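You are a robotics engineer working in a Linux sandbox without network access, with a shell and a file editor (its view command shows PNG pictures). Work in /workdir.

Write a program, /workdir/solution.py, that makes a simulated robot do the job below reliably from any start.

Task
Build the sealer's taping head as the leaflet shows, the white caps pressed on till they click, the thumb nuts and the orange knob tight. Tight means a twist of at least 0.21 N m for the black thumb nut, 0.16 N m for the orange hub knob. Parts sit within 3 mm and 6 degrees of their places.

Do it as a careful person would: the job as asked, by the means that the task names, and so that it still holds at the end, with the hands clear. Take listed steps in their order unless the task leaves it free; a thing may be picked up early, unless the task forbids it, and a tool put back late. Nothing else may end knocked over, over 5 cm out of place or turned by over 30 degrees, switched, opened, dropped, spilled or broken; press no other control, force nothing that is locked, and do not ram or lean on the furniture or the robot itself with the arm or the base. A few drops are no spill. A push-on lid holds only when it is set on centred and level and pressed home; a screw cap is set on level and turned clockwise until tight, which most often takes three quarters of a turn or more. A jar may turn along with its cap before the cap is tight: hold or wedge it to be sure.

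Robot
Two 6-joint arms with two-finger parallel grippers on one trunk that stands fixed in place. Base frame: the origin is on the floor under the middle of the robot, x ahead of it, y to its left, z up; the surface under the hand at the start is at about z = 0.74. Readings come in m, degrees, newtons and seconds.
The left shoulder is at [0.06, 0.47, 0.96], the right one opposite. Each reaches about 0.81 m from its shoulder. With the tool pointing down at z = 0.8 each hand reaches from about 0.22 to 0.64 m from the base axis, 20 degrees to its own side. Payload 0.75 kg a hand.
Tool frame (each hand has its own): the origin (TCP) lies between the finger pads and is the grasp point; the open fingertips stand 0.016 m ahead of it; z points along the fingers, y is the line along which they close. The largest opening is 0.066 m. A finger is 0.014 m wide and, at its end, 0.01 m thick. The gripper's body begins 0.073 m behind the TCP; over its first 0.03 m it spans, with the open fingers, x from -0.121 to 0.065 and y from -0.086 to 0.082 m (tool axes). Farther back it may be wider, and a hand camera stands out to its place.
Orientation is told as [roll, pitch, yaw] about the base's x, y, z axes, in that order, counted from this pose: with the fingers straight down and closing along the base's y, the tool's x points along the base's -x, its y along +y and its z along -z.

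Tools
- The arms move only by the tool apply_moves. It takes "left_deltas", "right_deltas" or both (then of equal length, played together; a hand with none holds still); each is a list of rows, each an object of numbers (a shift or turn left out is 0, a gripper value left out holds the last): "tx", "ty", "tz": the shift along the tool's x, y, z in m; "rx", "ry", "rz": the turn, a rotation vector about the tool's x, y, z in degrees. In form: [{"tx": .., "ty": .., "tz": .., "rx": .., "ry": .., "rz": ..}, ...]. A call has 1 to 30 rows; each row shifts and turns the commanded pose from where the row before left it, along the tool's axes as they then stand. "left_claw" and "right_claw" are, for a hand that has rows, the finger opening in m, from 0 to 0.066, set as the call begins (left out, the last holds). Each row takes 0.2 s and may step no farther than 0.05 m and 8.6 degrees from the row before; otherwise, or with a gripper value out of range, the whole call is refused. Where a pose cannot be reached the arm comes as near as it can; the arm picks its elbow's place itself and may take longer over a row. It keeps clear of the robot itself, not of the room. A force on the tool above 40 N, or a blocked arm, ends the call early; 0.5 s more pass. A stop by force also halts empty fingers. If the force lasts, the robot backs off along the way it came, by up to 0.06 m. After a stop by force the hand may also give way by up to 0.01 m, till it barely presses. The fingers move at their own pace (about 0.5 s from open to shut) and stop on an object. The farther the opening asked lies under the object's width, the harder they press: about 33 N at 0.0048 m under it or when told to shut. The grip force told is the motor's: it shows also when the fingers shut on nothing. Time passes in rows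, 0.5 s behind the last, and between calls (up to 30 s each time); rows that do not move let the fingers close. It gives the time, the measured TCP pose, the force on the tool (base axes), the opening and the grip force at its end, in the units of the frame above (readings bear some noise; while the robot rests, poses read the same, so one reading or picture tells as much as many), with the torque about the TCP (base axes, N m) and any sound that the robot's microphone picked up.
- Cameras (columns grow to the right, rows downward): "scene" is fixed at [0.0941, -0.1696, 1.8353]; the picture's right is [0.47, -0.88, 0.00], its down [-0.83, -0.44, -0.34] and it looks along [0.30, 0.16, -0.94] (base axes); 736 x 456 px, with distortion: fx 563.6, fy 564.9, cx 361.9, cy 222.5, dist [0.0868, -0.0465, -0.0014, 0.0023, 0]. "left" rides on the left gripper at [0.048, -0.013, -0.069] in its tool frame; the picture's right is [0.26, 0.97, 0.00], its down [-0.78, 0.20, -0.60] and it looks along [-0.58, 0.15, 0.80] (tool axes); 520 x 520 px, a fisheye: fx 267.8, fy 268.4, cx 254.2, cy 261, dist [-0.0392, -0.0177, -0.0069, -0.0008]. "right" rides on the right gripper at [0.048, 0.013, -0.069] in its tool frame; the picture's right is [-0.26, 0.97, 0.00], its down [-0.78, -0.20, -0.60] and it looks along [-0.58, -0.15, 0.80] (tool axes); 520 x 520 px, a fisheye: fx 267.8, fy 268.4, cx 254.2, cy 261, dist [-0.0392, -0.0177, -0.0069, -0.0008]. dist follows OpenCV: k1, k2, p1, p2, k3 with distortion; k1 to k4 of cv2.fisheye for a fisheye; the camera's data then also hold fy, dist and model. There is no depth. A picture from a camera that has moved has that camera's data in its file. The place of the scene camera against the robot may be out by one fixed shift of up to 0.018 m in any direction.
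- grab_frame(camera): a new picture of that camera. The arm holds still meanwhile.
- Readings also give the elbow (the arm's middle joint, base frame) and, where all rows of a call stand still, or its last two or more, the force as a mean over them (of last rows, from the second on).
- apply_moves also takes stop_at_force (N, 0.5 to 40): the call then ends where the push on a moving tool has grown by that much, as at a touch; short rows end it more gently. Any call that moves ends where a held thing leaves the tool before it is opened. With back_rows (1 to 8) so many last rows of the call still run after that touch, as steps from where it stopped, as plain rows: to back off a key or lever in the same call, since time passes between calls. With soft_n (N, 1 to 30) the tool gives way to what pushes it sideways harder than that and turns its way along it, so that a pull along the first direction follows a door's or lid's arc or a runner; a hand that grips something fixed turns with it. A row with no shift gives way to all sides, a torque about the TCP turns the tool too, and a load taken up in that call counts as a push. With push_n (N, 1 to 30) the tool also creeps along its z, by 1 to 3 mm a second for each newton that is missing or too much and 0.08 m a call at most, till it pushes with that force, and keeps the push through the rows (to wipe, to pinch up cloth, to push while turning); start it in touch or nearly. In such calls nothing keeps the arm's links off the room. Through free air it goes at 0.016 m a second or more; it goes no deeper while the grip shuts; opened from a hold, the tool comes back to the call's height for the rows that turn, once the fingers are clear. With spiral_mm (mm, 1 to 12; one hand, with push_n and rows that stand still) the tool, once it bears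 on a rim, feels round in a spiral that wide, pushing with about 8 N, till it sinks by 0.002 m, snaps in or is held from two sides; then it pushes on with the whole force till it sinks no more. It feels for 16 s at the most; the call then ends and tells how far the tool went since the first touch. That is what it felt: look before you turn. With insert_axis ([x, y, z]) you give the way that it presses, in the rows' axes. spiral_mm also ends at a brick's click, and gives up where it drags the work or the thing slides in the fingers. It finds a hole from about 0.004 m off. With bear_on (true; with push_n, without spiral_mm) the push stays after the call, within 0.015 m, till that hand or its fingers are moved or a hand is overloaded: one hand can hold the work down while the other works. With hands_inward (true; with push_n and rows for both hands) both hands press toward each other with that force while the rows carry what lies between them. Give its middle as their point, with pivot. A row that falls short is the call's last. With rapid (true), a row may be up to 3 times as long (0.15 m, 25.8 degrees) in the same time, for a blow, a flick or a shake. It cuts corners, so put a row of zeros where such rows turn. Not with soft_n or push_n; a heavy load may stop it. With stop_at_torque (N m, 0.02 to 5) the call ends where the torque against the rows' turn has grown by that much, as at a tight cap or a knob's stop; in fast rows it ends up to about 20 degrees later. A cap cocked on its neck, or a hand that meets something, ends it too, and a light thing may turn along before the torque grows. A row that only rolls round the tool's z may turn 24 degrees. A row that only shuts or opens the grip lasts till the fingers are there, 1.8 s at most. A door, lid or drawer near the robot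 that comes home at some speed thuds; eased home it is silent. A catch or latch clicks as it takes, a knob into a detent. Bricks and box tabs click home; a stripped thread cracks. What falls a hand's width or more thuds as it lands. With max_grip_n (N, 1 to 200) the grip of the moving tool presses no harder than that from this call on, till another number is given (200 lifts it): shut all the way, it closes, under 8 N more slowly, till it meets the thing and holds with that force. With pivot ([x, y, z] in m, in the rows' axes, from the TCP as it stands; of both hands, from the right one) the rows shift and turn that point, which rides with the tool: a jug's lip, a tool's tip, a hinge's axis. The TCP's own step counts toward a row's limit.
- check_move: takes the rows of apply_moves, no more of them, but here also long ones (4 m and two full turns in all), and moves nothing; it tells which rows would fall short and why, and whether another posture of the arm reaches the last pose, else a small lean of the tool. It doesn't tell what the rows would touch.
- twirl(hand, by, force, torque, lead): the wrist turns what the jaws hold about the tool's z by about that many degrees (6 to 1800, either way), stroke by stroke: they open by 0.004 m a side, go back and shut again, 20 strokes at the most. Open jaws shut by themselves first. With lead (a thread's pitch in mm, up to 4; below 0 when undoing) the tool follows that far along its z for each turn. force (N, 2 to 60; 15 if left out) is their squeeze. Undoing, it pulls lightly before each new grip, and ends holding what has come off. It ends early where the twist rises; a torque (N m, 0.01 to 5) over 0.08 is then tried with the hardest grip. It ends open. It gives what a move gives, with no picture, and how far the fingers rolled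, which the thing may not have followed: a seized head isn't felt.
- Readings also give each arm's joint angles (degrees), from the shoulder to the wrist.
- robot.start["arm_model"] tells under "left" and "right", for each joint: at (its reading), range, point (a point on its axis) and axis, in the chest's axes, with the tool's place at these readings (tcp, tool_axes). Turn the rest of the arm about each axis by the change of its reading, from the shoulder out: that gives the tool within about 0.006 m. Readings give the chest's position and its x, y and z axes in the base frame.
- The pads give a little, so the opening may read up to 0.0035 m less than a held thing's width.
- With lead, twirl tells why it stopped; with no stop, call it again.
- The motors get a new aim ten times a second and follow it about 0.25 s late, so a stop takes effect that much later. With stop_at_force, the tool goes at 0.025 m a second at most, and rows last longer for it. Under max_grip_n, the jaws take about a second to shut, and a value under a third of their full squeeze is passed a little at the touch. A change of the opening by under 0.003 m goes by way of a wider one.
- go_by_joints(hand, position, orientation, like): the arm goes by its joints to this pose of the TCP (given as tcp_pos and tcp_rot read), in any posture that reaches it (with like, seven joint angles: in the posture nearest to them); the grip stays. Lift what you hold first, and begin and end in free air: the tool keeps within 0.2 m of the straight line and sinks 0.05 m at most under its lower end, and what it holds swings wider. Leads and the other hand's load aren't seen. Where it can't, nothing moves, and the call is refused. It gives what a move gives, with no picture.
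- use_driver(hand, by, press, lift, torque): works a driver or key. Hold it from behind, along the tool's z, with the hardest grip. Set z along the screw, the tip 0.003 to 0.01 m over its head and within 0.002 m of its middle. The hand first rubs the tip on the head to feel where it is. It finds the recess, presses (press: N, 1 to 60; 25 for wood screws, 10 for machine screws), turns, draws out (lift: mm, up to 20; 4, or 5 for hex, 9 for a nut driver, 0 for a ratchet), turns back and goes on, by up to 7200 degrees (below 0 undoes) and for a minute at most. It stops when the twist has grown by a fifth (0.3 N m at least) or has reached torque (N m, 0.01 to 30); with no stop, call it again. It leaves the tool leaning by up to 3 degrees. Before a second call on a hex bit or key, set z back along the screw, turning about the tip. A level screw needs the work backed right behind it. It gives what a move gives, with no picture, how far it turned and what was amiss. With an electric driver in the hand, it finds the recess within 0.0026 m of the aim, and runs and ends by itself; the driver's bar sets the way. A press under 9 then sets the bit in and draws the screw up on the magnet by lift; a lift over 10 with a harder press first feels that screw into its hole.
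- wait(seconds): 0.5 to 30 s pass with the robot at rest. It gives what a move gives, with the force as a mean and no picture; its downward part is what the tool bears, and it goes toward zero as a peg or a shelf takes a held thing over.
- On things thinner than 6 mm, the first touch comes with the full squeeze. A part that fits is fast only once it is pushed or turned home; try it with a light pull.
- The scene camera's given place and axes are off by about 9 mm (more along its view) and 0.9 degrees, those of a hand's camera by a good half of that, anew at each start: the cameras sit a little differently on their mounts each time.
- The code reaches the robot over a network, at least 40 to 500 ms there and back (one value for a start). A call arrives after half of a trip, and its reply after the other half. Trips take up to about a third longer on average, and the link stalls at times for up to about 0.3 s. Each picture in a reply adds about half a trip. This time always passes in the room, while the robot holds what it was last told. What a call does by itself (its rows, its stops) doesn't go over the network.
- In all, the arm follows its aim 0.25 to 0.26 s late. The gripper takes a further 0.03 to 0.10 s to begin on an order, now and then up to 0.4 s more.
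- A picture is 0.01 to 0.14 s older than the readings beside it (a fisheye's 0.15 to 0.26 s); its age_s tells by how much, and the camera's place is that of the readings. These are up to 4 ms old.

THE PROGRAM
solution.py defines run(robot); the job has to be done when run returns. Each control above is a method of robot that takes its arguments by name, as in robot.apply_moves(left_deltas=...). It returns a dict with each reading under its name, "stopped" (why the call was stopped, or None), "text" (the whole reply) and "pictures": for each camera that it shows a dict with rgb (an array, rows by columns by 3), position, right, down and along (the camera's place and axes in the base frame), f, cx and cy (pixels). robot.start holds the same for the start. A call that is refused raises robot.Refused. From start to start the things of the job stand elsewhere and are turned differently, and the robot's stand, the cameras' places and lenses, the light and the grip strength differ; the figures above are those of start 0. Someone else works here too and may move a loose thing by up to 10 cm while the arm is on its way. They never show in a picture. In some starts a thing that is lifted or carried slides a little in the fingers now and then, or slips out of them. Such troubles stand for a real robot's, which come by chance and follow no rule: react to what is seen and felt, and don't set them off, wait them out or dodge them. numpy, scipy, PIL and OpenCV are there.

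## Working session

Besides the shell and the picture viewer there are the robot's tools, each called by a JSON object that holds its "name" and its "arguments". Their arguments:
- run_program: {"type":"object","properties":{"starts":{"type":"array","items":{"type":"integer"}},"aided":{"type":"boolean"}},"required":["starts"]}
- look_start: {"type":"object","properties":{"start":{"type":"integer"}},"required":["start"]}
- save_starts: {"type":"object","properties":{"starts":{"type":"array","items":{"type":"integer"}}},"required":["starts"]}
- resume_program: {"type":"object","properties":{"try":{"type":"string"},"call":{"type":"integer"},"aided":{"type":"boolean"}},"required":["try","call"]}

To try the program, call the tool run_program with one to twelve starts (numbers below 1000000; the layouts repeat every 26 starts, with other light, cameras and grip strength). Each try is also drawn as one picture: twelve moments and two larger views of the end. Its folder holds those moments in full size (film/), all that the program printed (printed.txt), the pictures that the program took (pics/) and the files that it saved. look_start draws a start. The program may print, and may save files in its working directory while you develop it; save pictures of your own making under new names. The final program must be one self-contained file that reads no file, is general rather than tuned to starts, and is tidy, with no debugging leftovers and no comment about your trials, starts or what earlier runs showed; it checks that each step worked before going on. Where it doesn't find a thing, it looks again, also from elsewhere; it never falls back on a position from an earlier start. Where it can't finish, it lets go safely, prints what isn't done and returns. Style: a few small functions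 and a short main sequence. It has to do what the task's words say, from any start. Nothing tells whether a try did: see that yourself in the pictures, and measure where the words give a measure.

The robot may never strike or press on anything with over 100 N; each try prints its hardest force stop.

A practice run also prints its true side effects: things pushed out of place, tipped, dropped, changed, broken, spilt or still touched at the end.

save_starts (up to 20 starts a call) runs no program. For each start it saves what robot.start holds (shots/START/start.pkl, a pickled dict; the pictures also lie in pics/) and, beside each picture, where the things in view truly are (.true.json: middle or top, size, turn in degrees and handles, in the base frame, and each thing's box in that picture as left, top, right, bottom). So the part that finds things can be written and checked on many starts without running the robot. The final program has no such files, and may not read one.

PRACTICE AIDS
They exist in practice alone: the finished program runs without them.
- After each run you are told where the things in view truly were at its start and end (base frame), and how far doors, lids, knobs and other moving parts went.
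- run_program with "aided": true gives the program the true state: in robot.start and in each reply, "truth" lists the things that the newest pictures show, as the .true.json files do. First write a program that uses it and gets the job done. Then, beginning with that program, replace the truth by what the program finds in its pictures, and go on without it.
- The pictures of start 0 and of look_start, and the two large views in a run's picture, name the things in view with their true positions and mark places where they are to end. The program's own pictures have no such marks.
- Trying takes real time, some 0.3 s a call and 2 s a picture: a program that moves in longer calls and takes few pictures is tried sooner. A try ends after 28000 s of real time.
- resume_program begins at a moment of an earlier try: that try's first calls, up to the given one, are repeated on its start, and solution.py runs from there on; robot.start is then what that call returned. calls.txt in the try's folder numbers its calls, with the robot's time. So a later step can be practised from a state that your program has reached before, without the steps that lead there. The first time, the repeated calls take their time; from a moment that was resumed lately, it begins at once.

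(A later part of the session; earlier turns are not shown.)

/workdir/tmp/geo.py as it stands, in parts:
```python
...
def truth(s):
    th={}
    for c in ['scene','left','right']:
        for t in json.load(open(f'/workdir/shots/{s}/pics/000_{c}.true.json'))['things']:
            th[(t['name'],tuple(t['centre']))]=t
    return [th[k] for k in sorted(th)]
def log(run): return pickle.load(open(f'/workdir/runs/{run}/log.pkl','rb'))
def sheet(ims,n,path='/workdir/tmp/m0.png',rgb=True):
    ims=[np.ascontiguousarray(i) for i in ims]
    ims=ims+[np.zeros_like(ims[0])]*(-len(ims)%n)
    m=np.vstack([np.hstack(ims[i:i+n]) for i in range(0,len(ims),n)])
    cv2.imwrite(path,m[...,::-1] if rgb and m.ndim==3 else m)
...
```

View /workdir/tmp/m0.png

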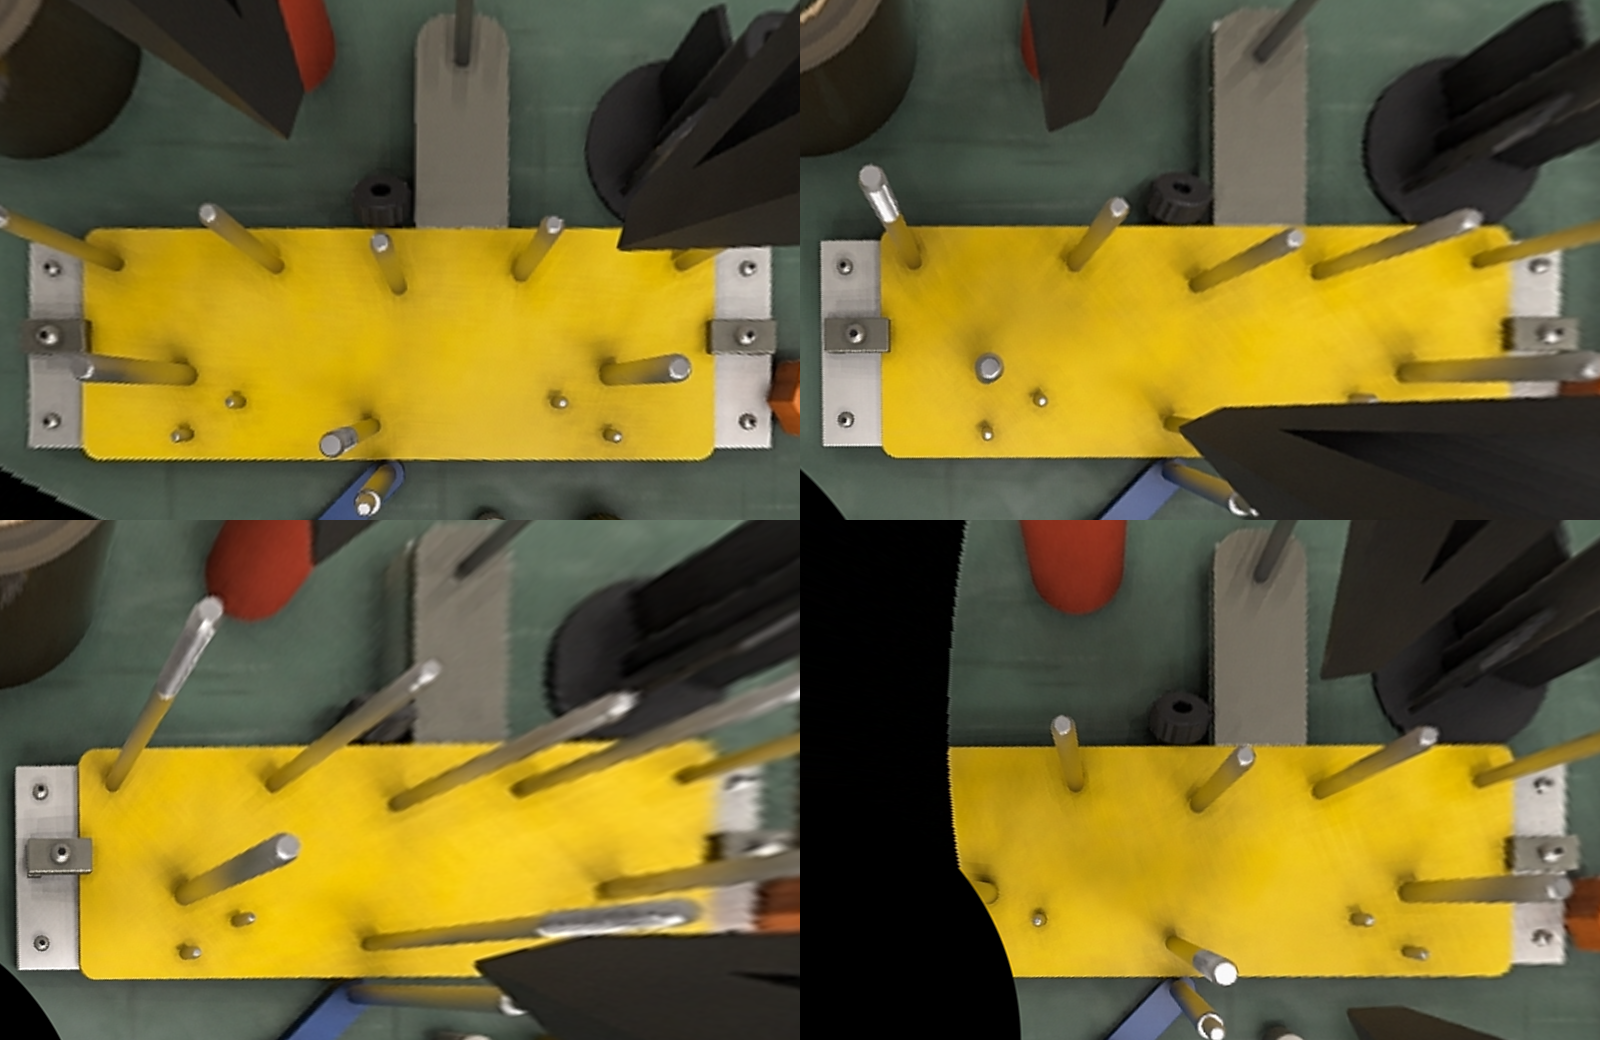

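```bash
cd /workdir; ls -la; ls tmp src runs shots | head -150
```

```text
total 64
drwxr-xr-x  8 agent agent 4096 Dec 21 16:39 .
drwxr-xr-x 22 root  root  4096 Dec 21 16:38 ..
-rw-r--r--  1 agent agent 1453 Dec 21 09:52 ex1.py
-rw-r--r--  1 agent agent  609 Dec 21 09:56 ex2.py
-rw-r--r--  1 agent agent 2713 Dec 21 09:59 ex3.py
-rw-r--r--  1 agent agent 1765 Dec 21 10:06 ex4.py
-rw-r--r--  1 agent agent 2989 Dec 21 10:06 lib0.py
drwxr-xr-x  2 agent agent 4096 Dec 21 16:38 pics
drwxr-xr-x 24 agent agent 4096 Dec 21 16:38 runs
drwxr-xr-x 30 agent agent 4096 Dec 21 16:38 shots
-rw-r--r--  1 agent agent 4754 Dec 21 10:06 solution.py
drwxr-xr-x  2 agent agent 4096 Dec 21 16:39 src
drwxr-xr-x  3 agent agent 4096 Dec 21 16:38 start0
drwxr-xr-x  2 agent agent 4096 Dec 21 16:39 tmp
runs:
002_start1
004_start0
005_start15
005_start2
006_start0
006_start1
006_start10
006_start11
006_start2
006_start3
006_start4
006_start5
006_start6
006_start7
006_start8
006_start9
007_start0
007_start2
007_start6
008_start0
008_start2
008_start27

shots:
0
1
10
11
12
13
14
15
16
17
18
19
2
20
21
22
23
24
25
26
27
3
4
5
6
7
8
9

src:

tmp:
ba.py
core0.py
geo.py
kin.py
lf.py
m0.png
m1.png
m2.png
truecam.py
zoom.py
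```

```bash
cd /workdir; cat lib0.py; cat tmp/geo.py; cat tmp/core0.py; cat tmp/truecam.py; cat ex4.py
```

```text
import numpy as np, cv2, pickle, json
from scipy.spatial.transform import Rotation as Rot
np.set_printoptions(precision=4,suppress=True,linewidth=160)
R0=np.diag([-1.,1,-1])
SIDE={'left':1,'right':-1}
def rmat(rpy): return Rot.from_euler('xyz',rpy,degrees=True).as_matrix()@R0
def rz(a): return Rot.from_euler('z',a,degrees=True).as_matrix()
def ry(a): return Rot.from_euler('y',a,degrees=True).as_matrix()
def ik(h,p,R):
    s=SIDE[h]; w=np.asarray(p)-R[:,2]*0.1998-np.array([0.06,0.47*s,0.96])
    d=np.linalg.norm(w); L1,L2=0.3059,0.3
    if d>0.598 or d<0.1: return None
    a=np.degrees(np.arctan2(w[1],w[0])); r=np.hypot(w[0],w[1])
    el=np.arccos((d*d-L1*L1-L2*L2)/(2*L1*L2))
    up=np.arctan2(r,w[2])-np.arctan2(L2*np.sin(el),L1+L2*np.cos(el))
    off=np.arctan2(0.06,0.3)
    q2=np.degrees(up-off); q3=np.degrees(el+off)
    M=(rz(a)@ry(q2+q3)).T@R
    b,c,e=Rot.from_matrix(M).as_euler('ZYZ',degrees=True)
    if abs(b)>120: b,c,e=(b+360)%360-180,-c,(e+360)%360-180
    q=np.array([-s*a,q2,0,q3,-s*b,c,-s*e])
    if q2>68 or c>124 or c<-103 or abs(e)>173: return None
    return q
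CAM={'left':np.array([0.048,-0.013,-0.069]),'right':np.array([0.048,0.013,-0.069])}
class Bot:
    def __init__(s,robot):
        s.r=robot; s.st=dict(robot.start); s.cmd={h:s.pose(h) for h in SIDE}; s.log=[]
    def pose(s,h): return np.array(s.st[h+'_tcp_pos']),rmat(s.st[h+'_tcp_rot'])
    def call(s,name,**kw):
        r=getattr(s.r,name)(**kw); s.st.update({k:v for k,v in r.items() if k!='pictures'}); return r
    def rows(s,h,p,R,step=0.04,ang=8):
        p0,Ra=s.cmd[h]; p=np.array(p,float)
        rv=Rot.from_matrix(Ra.T@R).as_rotvec()
        n=int(max(1,np.ceil(np.linalg.norm(p-p0)/step),np.ceil(np.degrees(np.linalg.norm(rv))/ang)))
        rows=[]
        for i in range(n):
            Ri=Ra@Rot.from_rotvec(rv*i/n).as_matrix()
            t=Ri.T@(p-p0)/n; r=np.degrees(rv)/n
            rows.append(dict(zip(('tx','ty','tz','rx','ry','rz'),map(float,[*t,*r]))))
        return rows
    def move(s,h,p,R,step=0.04,ang=8,quiet=False,**kw):
        p=np.array(p,float)
        r=s.call('apply_moves',**{h+'_deltas':s.rows(h,p,R,step,ang)},**kw)
        s.cmd[h]=(p,R)
        if 'now the measured' in r['text']: s.cmd[h]=s.pose(h)
        if not quiet: print(h,'to',p,'err mm',np.round((np.array(r[h+'_tcp_pos'])-p)*1000,1),'deg',np.round(np.degrees(Rot.from_matrix(rmat(r[h+'_tcp_rot'])@R.T).as_rotvec()),2),'F',r[h+'_force'],r['stopped'],r['time'])
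        return r
    def grab(s,h,tag=''):
        r=s.r.grab_frame(camera=h)
        s.log.append(dict(cam=h,pic=r['pictures'][h],st={k:v for k,v in s.st.items() if k not in('text','truth','arm_model','pictures')},truth=r.get('truth'),tag=tag))
        return r['pictures'][h]
    def save(s): pickle.dump(s.log,open('log.pkl','wb'))
def fk(h,q):
    s=SIDE[h]; A=rz(-s*q[0])@ry(q[1]); B=A@ry(q[3]); R=B@rz(-s*q[4])@ry(q[5])@rz(-s*q[6])
    return np.array([0.06,0.47*s,0.96])+A@np.array([0.06,0,0.3])+B[:,2]*0.3+R[:,2]*0.1998,R
import numpy as np, cv2, json, pickle
def ray(c,uv):
    uv=np.asarray(uv,float).reshape(-1,1,2)
    K=np.array([[c['f'],0,c['cx']],[0,c.get('fy',c['f']),c['cy']],[0,0,1]])
    if c['model']=='fisheye':
        x=(uv[:,0,0]-c['cx'])/c['f']; y=(uv[:,0,1]-c['cy'])/c['fy']
        td=np.hypot(x,y); th=td.copy(); k=c['dist']
        for _ in range(20):
            t2=th*th
            th=td/(1+t2*(k[0]+t2*(k[1]+t2*(k[2]+t2*k[3]))))
        s=np.sin(th)/np.maximum(td,1e-9)
        d=np.stack([x*s,y*s,np.cos(th)],1)
    else:
        p=cv2.undistortPoints(uv,K,np.array(c['dist'],float))[:,0]
        d=np.c_[p,np.ones(len(p))]
    R=np.array([c['right'],c['down'],c['along']])
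    d=d@R
    return d/np.linalg.norm(d,axis=1,keepdims=True)
def onplane(c,uv,z):
    d=ray(c,uv); o=np.array(c['position'])
    return o+d*((z-o[2])/d[:,2:3])
def proj(c,P):
    P=np.asarray(P,float); R=np.array([c['right'],c['down'],c['along']])
    q=(P-np.array(c['position']))@R.T
    k=c['dist']
    if c['model']=='fisheye':
        r=np.hypot(q[...,0],q[...,1]); th=np.arctan2(r,q[...,2]); t2=th*th
        s=th*(1+t2*(k[0]+t2*(k[1]+t2*(k[2]+t2*k[3]))))/np.maximum(r,1e-9)
        x=q[...,0]*s;y=q[...,1]*s
    else:
        x=q[...,0]/q[...,2];y=q[...,1]/q[...,2];r2=x*x+y*y
        g=1+r2*(k[0]+r2*(k[1]+r2*k[4]))
        x,y=x*g+2*k[2]*x*y+k[3]*(r2+2*x*x),y*g+k[2]*(r2+2*y*y)+2*k[3]*x*y
    return np.stack([c['f']*x+c['cx'],c['fy']*y+c['cy']],-1)
def start(s): return pickle.load(open(f'/workdir/shots/{s}/start.pkl','rb'))
def truth(s):
    th={}
    for c in ['scene','left','right']:
        for t in json.load(open(f'/workdir/shots/{s}/pics/000_{c}.true.json'))['things']:
            th[(t['name'],tuple(t['centre']))]=t
    return [th[k] for k in sorted(th)]
def log(run): return pickle.load(open(f'/workdir/runs/{run}/log.pkl','rb'))
def sheet(ims,n,path='/workdir/tmp/m0.png',rgb=True):
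    ims=[np.ascontiguousarray(i) for i in ims]
    ims=ims+[np.zeros_like(ims[0])]*(-len(ims)%n)
    m=np.vstack([np.hstack(ims[i:i+n]) for i in range(0,len(ims),n)])
    cv2.imwrite(path,m[...,::-1] if rgb and m.ndim==3 else m)
def ortho(pic,x0,x1,y0,y1,z,res=0.001):
    X,Y=np.meshgrid(np.arange(x1,x0,-res),np.arange(y1,y0,-res),indexing='ij')
    uv=proj(pic,np.stack([X,Y,np.full_like(X,z)],-1)).astype(np.float32)
    return cv2.remap(np.ascontiguousarray(pic['rgb']),uv[...,0],uv[...,1],cv2.INTER_CUBIC)
from collections import namedtuple
import numpy as np, cv2
from scipy.spatial.transform import Rotation
MM=0.001
def pose(xyz=(0,0,0),rot=None):
    T=np.eye(4); T[:3,3]=xyz
    if rot is not None: T[:3,:3]=rot
    return T
def turn(axis,deg): return Rotation.from_euler(axis,deg,degrees=True).as_matrix()
def inv(T): return pose(-T[:3,:3].T@T[:3,3],T[:3,:3].T)
def put(T,P): return P@T[:3,:3].T+T[:3,3]
def unit(v): return v/np.maximum(np.linalg.norm(v,axis=-1,keepdims=True),1e-12)
Solid=namedtuple('Solid','colour r z0 z1 x y hx hy yaw',defaults=(0,0,0,0,0))
def outline(s):
    step=np.clip((s.r+max(s.hx,s.hy))/14,1.0,5.0); P=[];N=[]
    corners=np.array([(1,1),(-1,1),(-1,-1),(1,-1),(1,1)])*(s.hx,s.hy)
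    for k in range(4):
        n=int(np.ceil(np.pi/2*s.r/step)); a=(k+(np.arange(n)+.5)/max(n,1))*np.pi/2
        N.append(np.c_[np.cos(a),np.sin(a)]); P.append(corners[k]+s.r*N[-1])
        n=int(np.linalg.norm(corners[k+1]-corners[k])/step); t=(np.arange(n)[:,None]+.5)/max(n,1)
        N.append(np.tile((np.cos((k+1)*np.pi/2),np.sin((k+1)*np.pi/2)),(n,1))); P.append(corners[k]*(1-t)+corners[k+1]*t+s.r*N[-1])
    return np.vstack(P),np.vstack(N)
def edges(s,eye):
    F=pose((s.x,s.y,0),turn('z',s.yaw)); c=put(inv(F),eye/MM); P,N=outline(s); out=[]
    facing=((c[:2]-P)*N).sum(1)>0; T=np.c_[-N[:,1],N[:,0],np.zeros(len(P))]
    for z,up in ((s.z1,1),(s.z0,-1)):
        cap=(c[2]-z)*up>0; keep=(facing|cap) if s.colour!='hole' else np.full(len(P),cap)
        out.append((np.c_[P,np.full(len(P),z)][keep],T[keep],(facing!=cap)[keep]))
    zs=np.arange(s.z0+1,s.z1-.5,2.5)
    for sx,sy in ((1,1),(-1,1),(-1,-1),(1,-1)) if s.colour!='hole' else ():
        q=np.array([sx*s.hx,sy*s.hy]); d=c[:2]-q; L=np.linalg.norm(d)
        for sg in (1,-1) if L>s.r else ():
            a=np.arctan2(d[1],d[0])+sg*np.arccos(s.r/L); n=np.array([np.cos(a),np.sin(a)])
            if n[0]*sx>0 and n[1]*sy>0: out.append((np.c_[np.tile(q+s.r*n,(len(zs),1)),zs],np.tile((0,0,1.),(len(zs),1)),np.ones(len(zs),bool)))
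    P,T,rim=map(np.concatenate,zip(*out)); N=unit(np.cross(P-c,T))
    N*=np.sign(((P-(0,0,(s.z0+s.z1)/2))*N).sum(1))[:,None]
    return put(F,P)*MM,N@F[:3,:3].T,rim
from geo import *
from scipy.spatial.transform import Rotation as Rot
from scipy.optimize import least_squares
import itertools
np.set_printoptions(precision=2,suppress=True,linewidth=160)
C=np.array(list(itertools.product((-.5,.5),repeat=3)))
def adj(pic,x):
    c=dict(pic); R=Rot.from_rotvec(x[3:6]).as_matrix()
    c['position']=np.array(pic['position'])+x[:3]
    for k in('right','down','along'): c[k]=R@np.array(pic[k])
    return c
def things(l):
    t=l['truth']
    if isinstance(t,dict): t=t.get('things',t)
    return t
def solve(l):
    T=[t for t in things(l) if 'box' in t and t['tilt']==0]
    if len(T)<3: return None
    P=np.array([np.array(t['centre'])+(C*t['size'])@Rot.from_euler('z',t['yaw'],degrees=True).as_matrix().T for t in T])
    B=np.array([t['box'] for t in T],float); ok=(B>0)&(B<519)
    def f(x):
        uv=proj(adj(l['pic'],x),P); return (np.c_[uv.min(1),uv.max(1)]-B)[ok]
    r=least_squares(f,np.zeros(6),loss='soft_l1',x_scale=[.01]*6)
    return r.x,np.sqrt(np.mean(r.fun**2)),len(T)
if __name__=='__main__':
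    l=log('006_start6')[2]; print(str(l['truth'])[:500])
def run(robot):
    b=Bot(robot); x0=robot.start['left_tcp_pos'][0]
    if abs(x0-0.3846)<0.002:
        b.move('right',(0.3,-0.3,1.05),R0,quiet=True); b.move('left',(0.25,0.25,1.1),R0,quiet=True)
        b.move('right',(0.42,-0.1,1.0),R0,quiet=True)
        Rl=rz(-90)@rmat([0,-54,0])
        b.move('left',np.array((0.41,0.12,1.03))-Rl@CAM['left'],Rl,quiet=True)
        for yaw in (0,45,90,135,180):
            b.move('right',(0.42,-0.1,1.0),rz(yaw),quiet=True) if 0 else b.move('right',(0.42,-0.1,1.0),rz(yaw)@R0,quiet=True)
            b.grab('left',f'g{yaw}')
        b.move('right',(0.42,-0.1,1.0),rz(90)@R0,quiet=True)
        b.move('left',(0.3,0.4,1.1),rz(-45)@R0,quiet=True)
        b.move('right',(0.45,-0.4,1.1),rmat([0,-50,0]),quiet=True)
        b.move('left',(0.45,0.4,1.1),rmat([0,-50,0]),quiet=True)
        for g in (0.066,0.05,0.03,0.016,0.0):
            r=b.call('apply_moves',left_deltas=[{}]*4,right_deltas=[{}]*4,left_claw=g,right_claw=g); print(r['left_finger_gap'],r['left_finger_force'])
            b.grab('left',f'f{g}'); b.grab('right',f'f{g}')
        b.save()
    else:
        rec=[]; rng=np.random.default_rng(1)
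        b.move('left',(0.3,0.45,1.03),R0,quiet=True)
        for h,P,pit,yaw in (('right',(0.4,-0.06,0.92),0,30),('right',(0.38,-0.4,0.9),0,0),('left',(0.56,0.05,0.92),35,-40)):
            R=rz(yaw)@rmat([0,-pit,0]); b.move(h,P,R,quiet=True); q0=ik(h,P,R)
            for d in (2,2.5,2.7,2.9,2.4,2,1.6,1.2,0.8,0.4,0,-.4,-.8,-1.2,-1.4,-1.6,-1,-.6,-.2,.2,.6,1,1.4,4,-4,0):
                q=q0+d*np.array([1,-1,0,1,1,1,1]); r=b.move(h,*fk(h,q),quiet=True)
                rec.append((h,q,ik(h,*b.pose(h)),r[h+'_joint angles'],r[h+'_force'],r[h+'_torque'],r[h+'_elbow']))
        pickle.dump(rec,open('rec.pkl','wb'))
```

```bash
cd /workdir; ls start0/pics shots/2 shots/2/pics runs/007_start2; cat tmp/ba.py; cat tmp/zoom.py; python3 -c "
import sys; sys.path.insert(0,'tmp')
from geo import *
for t in truth(2): print(t)
"
```

```text
runs/007_start2:
calls.txt
film.png
log.pkl
printed.txt
solution.py

shots/2:
pics
start.pkl

shots/2/pics:
000_left.json
000_left.png
000_left.true.json
000_right.json
000_right.png
000_right.true.json
000_scene.json
000_scene.png
000_scene.true.json

start0/pics:
000_left.json
000_left.png
000_right.json
000_right.png
000_scene.json
000_scene.png
from geo import *
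from core0 import *
from scipy.optimize import least_squares
from truecam import adj
np.set_printoptions(precision=1,suppress=True,linewidth=200)
L=log('007_start2')
obs={3:dict(BL=((41,300),(84,336)),AL=((129,317),(157,344)),AM=((220,334),(231,361)),AR=((324,317),(310,345)),M=((263,178),(263,241)),PL=((71,389),(107,400)),PR=((405,385),(369,395)),F=((191,454),(231,441)),s1=((133,421),None),s2=((107,432),None),s3=((342,421),None),s4=((376,431),None)),
1:dict(BL=((118,371),(167,390)),AL=((231,279),(236,318)),AM=((303,226),(296,272)),AR=((336,180),(328,225)),BR=((368,133),(355,184)),M=((218,132),(222,194)),PL=((255,403),None),s1=((296,388),None),s2=((293,429),None),PR=((401,183),None)),
2:dict(BL=((146,310),(159,388)),AL=((237,283),(234,339)),AM=((289,263),(282,313)),AR=((309,244),(303,287)),BR=((330,220),(325,262)),PL=((265,354),(256,407)),s1=((291,388),None),s2=((290,423),None),F=((363,285),(340,351)),M=((222,204),(216,262))),
4:dict(BR=((260,171),(257,238)),AR=((226,250),(229,302)),AM=((189,333),(201,371)),AL=((119,423),(159,437)),PR=((316,231),(304,280)),s3=((311,304),None),s4=((337,286),None),F=((325,392),(295,420)),M=((83,224),(110,285)),s1=((243,497),None)),
5:dict(BL=((46,271),(71,346)),AL=((143,292),(151,351)),AM=((232,297),None),AR=((313,290),(304,345)),M=((250,215),None),PL=((64,348),(94,403)),PR=((397,327),(371,378)),F=((231,366),(228,439)),s1=((124,419),None),s2=((88,431),None),s3=((352,395),None),s4=((387,401),None))}
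names='BL BR F M AL AM AR PL PR s1 s2 s3 s4'.split()
x0=np.r_[np.zeros(30),np.tile([0.4,0.09,0.8],13),0.755]
def f(x):
    r=[x[:30]/np.tile([.005]*3+[.04]*3,5)]
    for k,(i,o) in enumerate(obs.items()):
        c=adj(L[i]['pic'],x[6*k:6*k+6])
        for n,(t,b) in o.items():
            p=x[30+3*names.index(n):][:3].copy()
            r.append((519-proj(c,p))-t)
            if b: p[2]=x[-1]; r.append((519-proj(c,p))-b)
    return np.concatenate(r)
s=least_squares(f,x0,loss='soft_l1'); x=s.x; print(np.sqrt(np.mean(s.fun[30:]**2)))
print(x[:30].reshape(5,6)*([1000]*3+[57.3]*3)); P=x[30:-1].reshape(13,3)*1000; print('z',x[-1])
d=unit(P[0]-P[1]); e=np.array([d[1],-d[0]]); o=(P[0]+P[1])/2; print(o,np.degrees(np.arctan2(e[1],e[0])))
for n,p in zip(names,P): print(n,np.array([(p-o)[:2]@e,(p-o)[:2]@d[:2],p[2]-x[-1]*1000]))
ims=[]
for k,i in enumerate(obs):
    c=adj(L[i]['pic'],x[6*k:6*k+6])
    U,V=np.meshgrid(np.arange(130,-130,-.5),np.arange(200,-200,-.5),indexing='ij')
    W=np.dstack([(o[:2]+U[...,None]*e+V[...,None]*d[:2])/1000,np.full(U.shape,x[-1])])
    uv=proj(c,W).astype(np.float32); im=cv2.remap(c['rgb'],uv[...,0],uv[...,1],cv2.INTER_CUBIC)
    if i in (3,2,4,1): ims.append(im)
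sheet(ims,2)
from geo import *
def crop(im,cx,cy,w,k):
    M=np.array([[k,0,-k*(cx-w/2)+(k-1)/2],[0,k,-k*(cy-w/2)+(k-1)/2]],float)
    return cv2.warpAffine(np.ascontiguousarray(im),M,(int(w*k),int(w*k)),flags=cv2.INTER_CUBIC)
{'name': 'axle cap', 'centre': [0.287, 0.054, 0.747], 'size': [0.018, 0.018, 0.014], 'yaw': 156.0, 'tilt': 0, 'foot_top_z': [0.74, 0.754], 'box': [343, 75, 362, 91]}
{'name': 'axle cap', 'centre': [0.403, -0.215, 0.757], 'size': [0.018, 0.018, 0.014], 'yaw': 153.0, 'tilt': 0, 'foot_top_z': [0.75, 0.764], 'box': [186, 200, 200, 215]}
{'name': 'black rubber roller', 'centre': [0.304, -0.415, 0.765], 'size': [0.048, 0.048, 0.05], 'yaw': 113.0, 'tilt': 0, 'foot_top_z': [0.74, 0.79], 'box': [47, 179, 85, 221]}
{'name': 'black swing arm', 'centre': [0.326, 0.337, 0.773], 'size': [0.135, 0.022, 0.066], 'yaw': 19.0, 'tilt': 0, 'foot_top_z': [0.74, 0.806], 'box': [449, 69, 509, 157]}
{'name': 'blue swing arm', 'centre': [0.285, 0.137, 0.773], 'size': [0.105, 0.022, 0.066], 'yaw': -44.0, 'tilt': 0, 'foot_top_z': [0.74, 0.806], 'box': [356, 34, 457, 129]}
{'name': 'knurled brass roller', 'centre': [0.282, -0.003, 0.767], 'size': [0.028, 0.028, 0.054], 'yaw': -144.0, 'tilt': 0, 'foot_top_z': [0.74, 0.794], 'box': [301, 69, 337, 97]}
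{'name': 'link bar', 'centre': [0.48, 0.418, 0.76], 'size': [0.224, 0.018, 0.009], 'yaw': -10.0, 'tilt': 0, 'foot_top_z': [0.756, 0.765], 'box': [466, 108, 524, 226]}
{'name': 'red rubber roller', 'centre': [0.533, 0.158, 0.765], 'size': [0.048, 0.048, 0.05], 'yaw': 82.0, 'tilt': 0, 'foot_top_z': [0.74, 0.79]}
{'name': 'small tape roll', 'centre': [0.535, 0.292, 0.764], 'size': [0.116, 0.116, 0.048], 'yaw': -33.0, 'tilt': 0, 'foot_top_z': [0.74, 0.788], 'box': [447, 172, 497, 217]}
{'name': 'spacer tube', 'centre': [0.293, -0.148, 0.78], 'size': [0.016, 0.016, 0.06], 'yaw': -166.0, 'tilt': 0, 'foot_top_z': [0.75, 0.81], 'box': [197, 113, 217, 128]}
{'name': 'spacer tube', 'centre': [0.335, -0.308, 0.78], 'size': [0.016, 0.016, 0.06], 'yaw': 168.0, 'tilt': 0, 'foot_top_z': [0.75, 0.81], 'box': [100, 182, 128, 208]}
{'name': 'spacer tube', 'centre': [0.633, -0.313, 0.77], 'size': [0.016, 0.016, 0.06], 'yaw': -149.0, 'tilt': 0, 'foot_top_z': [0.74, 0.8], 'box': [188, 318, 202, 346]}
{'name': 'tape hub', 'centre': [0.481, -0.038, 0.773], 'size': [0.09, 0.09, 0.066], 'yaw': 41.0, 'tilt': 0, 'foot_top_z': [0.74, 0.806], 'box': [291, 189, 349, 246]}
{'name': 'white guide roller', 'centre': [0.39, -0.264, 0.777], 'size': [0.024, 0.024, 0.054], 'yaw': -33.0, 'tilt': 0, 'foot_top_z': [0.75, 0.804], 'box': [142, 200, 169, 232]}
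{'name': 'white guide roller', 'centre': [0.628, -0.187, 0.767], 'size': [0.024, 0.024, 0.054], 'yaw': 98.0, 'tilt': 0, 'foot_top_z': [0.74, 0.794], 'box': [250, 302, 264, 331]}
{'name': 'yellow cover plate', 'centre': [0.488, 0.556, 0.773], 'size': [0.3, 0.11, 0.034], 'yaw': 17.0, 'tilt': 0, 'foot_top_z': [0.756, 0.79], 'box': [487, 117, 527, 224]}
```

View /workdir/start0/pics/000_scene.png

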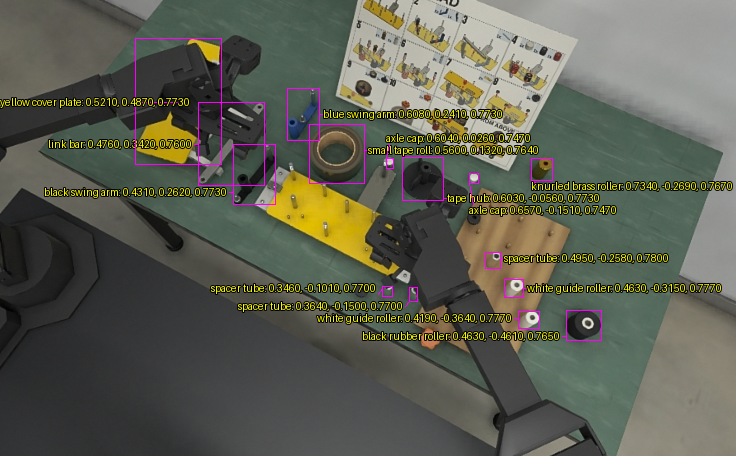

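```bash
cd /workdir/tmp; python3 -c "
from geo import *
L=log('007_start2')
sheet([L[i]['pic']['rgb'][::-1,::-1] for i in (1,2,3,4,5,7)],3,'m0.png')
sheet([L[i]['pic']['rgb'][::-1,::-1] for i in (9,10,11,14,15,16)],3,'m1.png')
L=log('007_start6')
print(len(L),[l['tag'] for l in L])
"
```

```text
15 ['part', 'part', 'part', 'part', 'part', 'part', 'part', 'part', 'part', 'part', 'part', 'part', 'part', 'part', 'part']
```

View /workdir/tmp/m0.png

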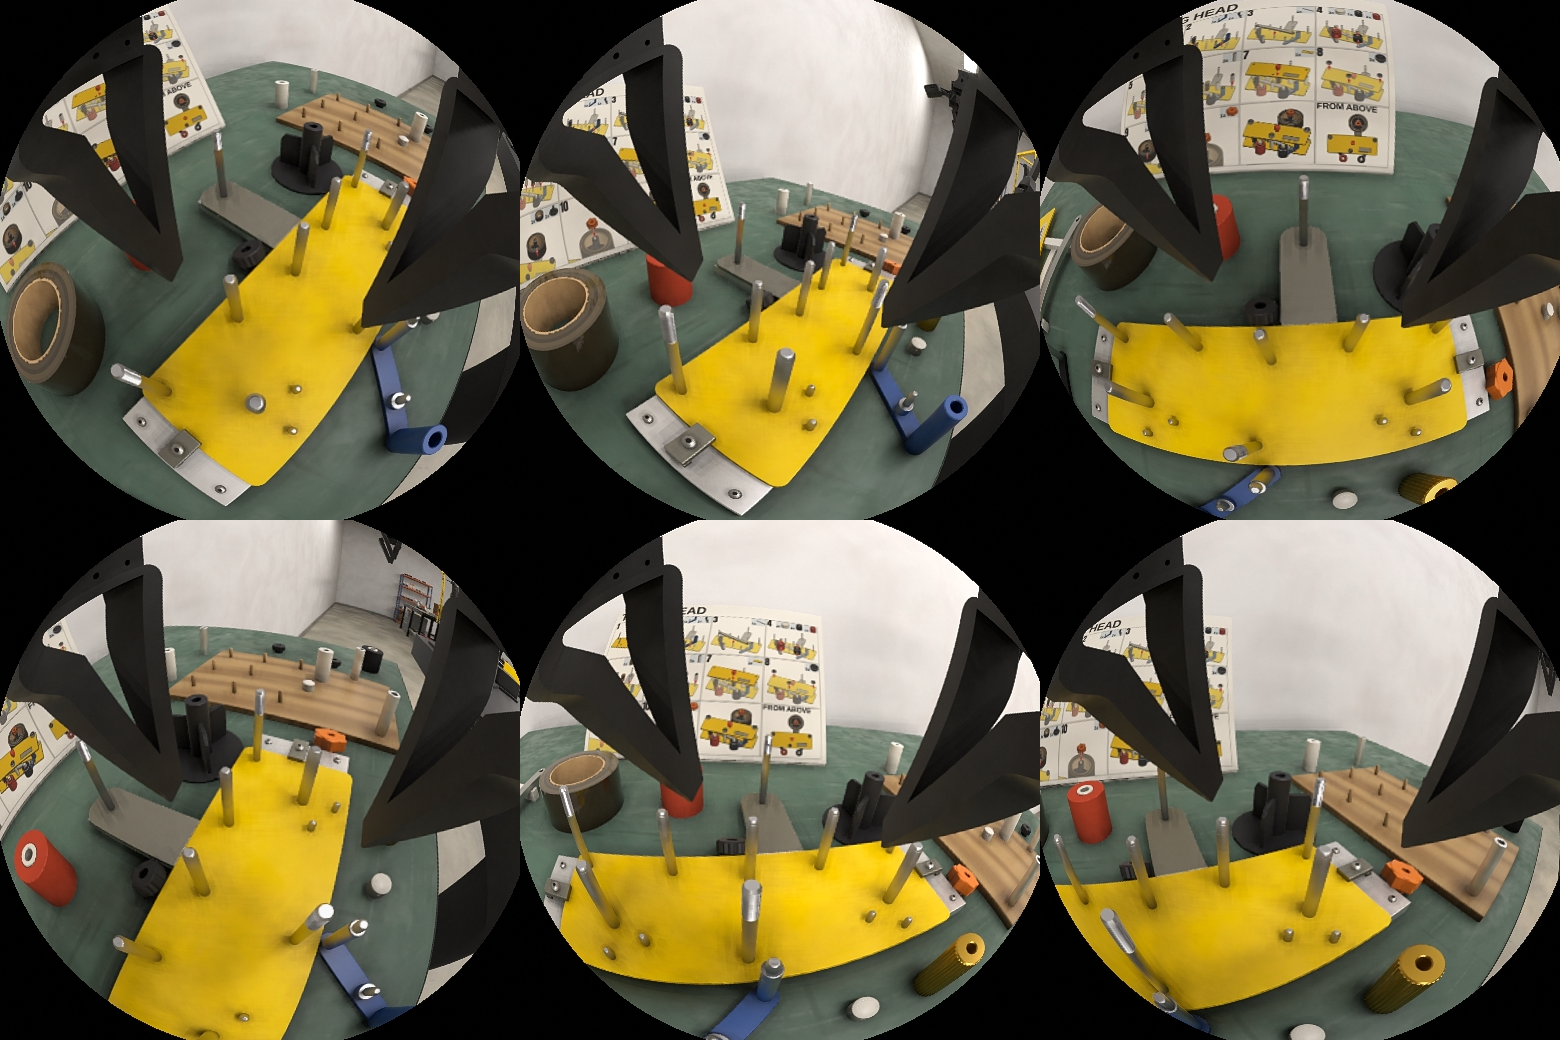

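View /workdir/tmp/m1.png

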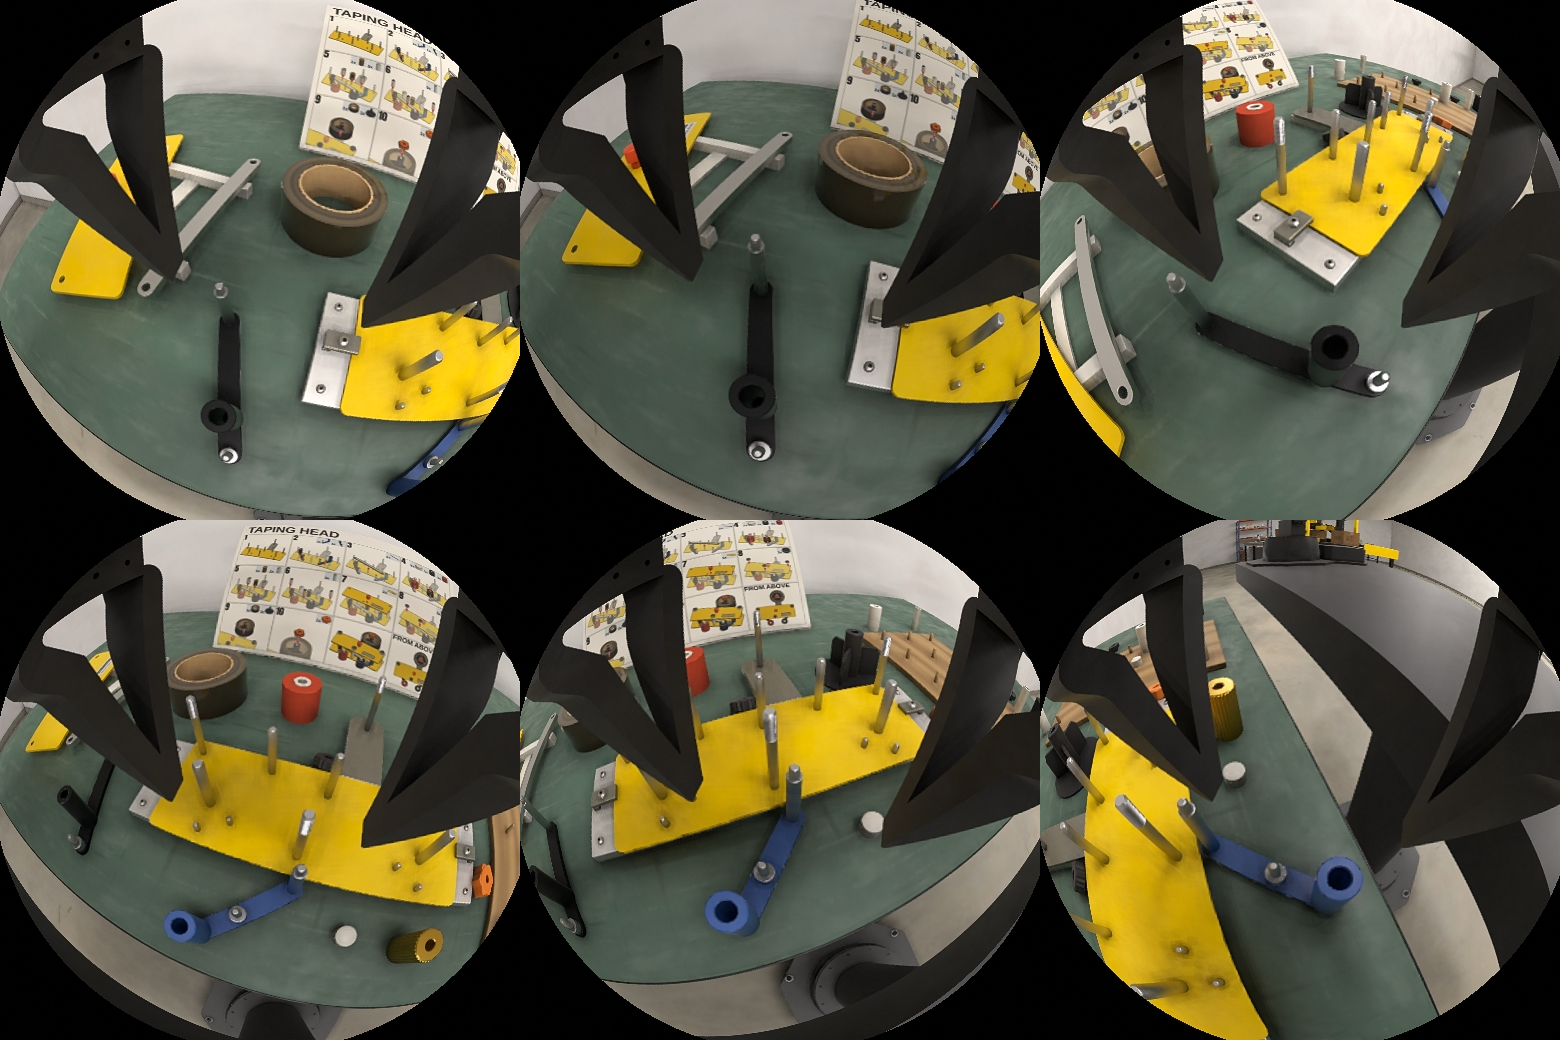

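```bash
cd /workdir/tmp; python3 -c "
from geo import *
L=log('007_start6')
sheet([L[i]['pic']['rgb'][::-1,::-1] for i in (0,2,4,7,10,13)],3,'m0.png')
L=log('005_start2')
print(len(L),[l['tag'] for l in L])
L=log('005_start15')
print(len(L),[l['tag'] for l in L])
"; cat lf.py
```

```text
9 ['(0, 0.22)', '(0, 0.135)', '(0, 0.05)', '(1, 0.05)', '(1, 0.135)', '(1, 0.22)', '(2, 0.22)', '(2, 0.135)', '(2, 0.05)']
9 ['(3, 0.05)', '(3, 0.135)', '(3, 0.22)', '(2, 0.22)', '(2, 0.135)', '(2, 0.05)', '(1, 0.05)', '(1, 0.135)', '(1, 0.22)']
from geo import *
P={}
for run,A,B in (('005_start2',[0.6755,0.3543,0.74],[0.6399,-0.0658,0.74]),('005_start15',[0.7975,0.0362,0.74],[0.7292,-0.3805,0.74])):
    A=np.array(A);B=np.array(B);e=(B-A)/np.linalg.norm(B-A); f=np.cross([0,0,1],e); up=f*0.58+np.array([0,0,0.81])
    for l in pickle.load(open(f'../runs/{run}/log.pkl','rb')):
        c,u=eval(l['tag'])
        if (run=='005_start2')!=(c<2): continue
        T=A+e*(0.06+0.1*c)+up*(u-0.005)
        a,b=np.meshgrid(np.linspace(-0.07,0.07,630),np.linspace(0.058,-0.058,522))
        uv=proj(l['pic'],T+a[...,None]*e+b[...,None]*up).astype(np.float32)
        P[c,u]=cv2.remap(l['pic']['rgb'][...,::-1].copy(),uv[...,0],uv[...,1],cv2.INTER_CUBIC)
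for k in (0,1):
    cv2.imwrite(f'm{k}.png',np.vstack([np.hstack([P[c,u] for c in (2*k,2*k+1)]) for u in (0.22,0.135,0.05)]))
```

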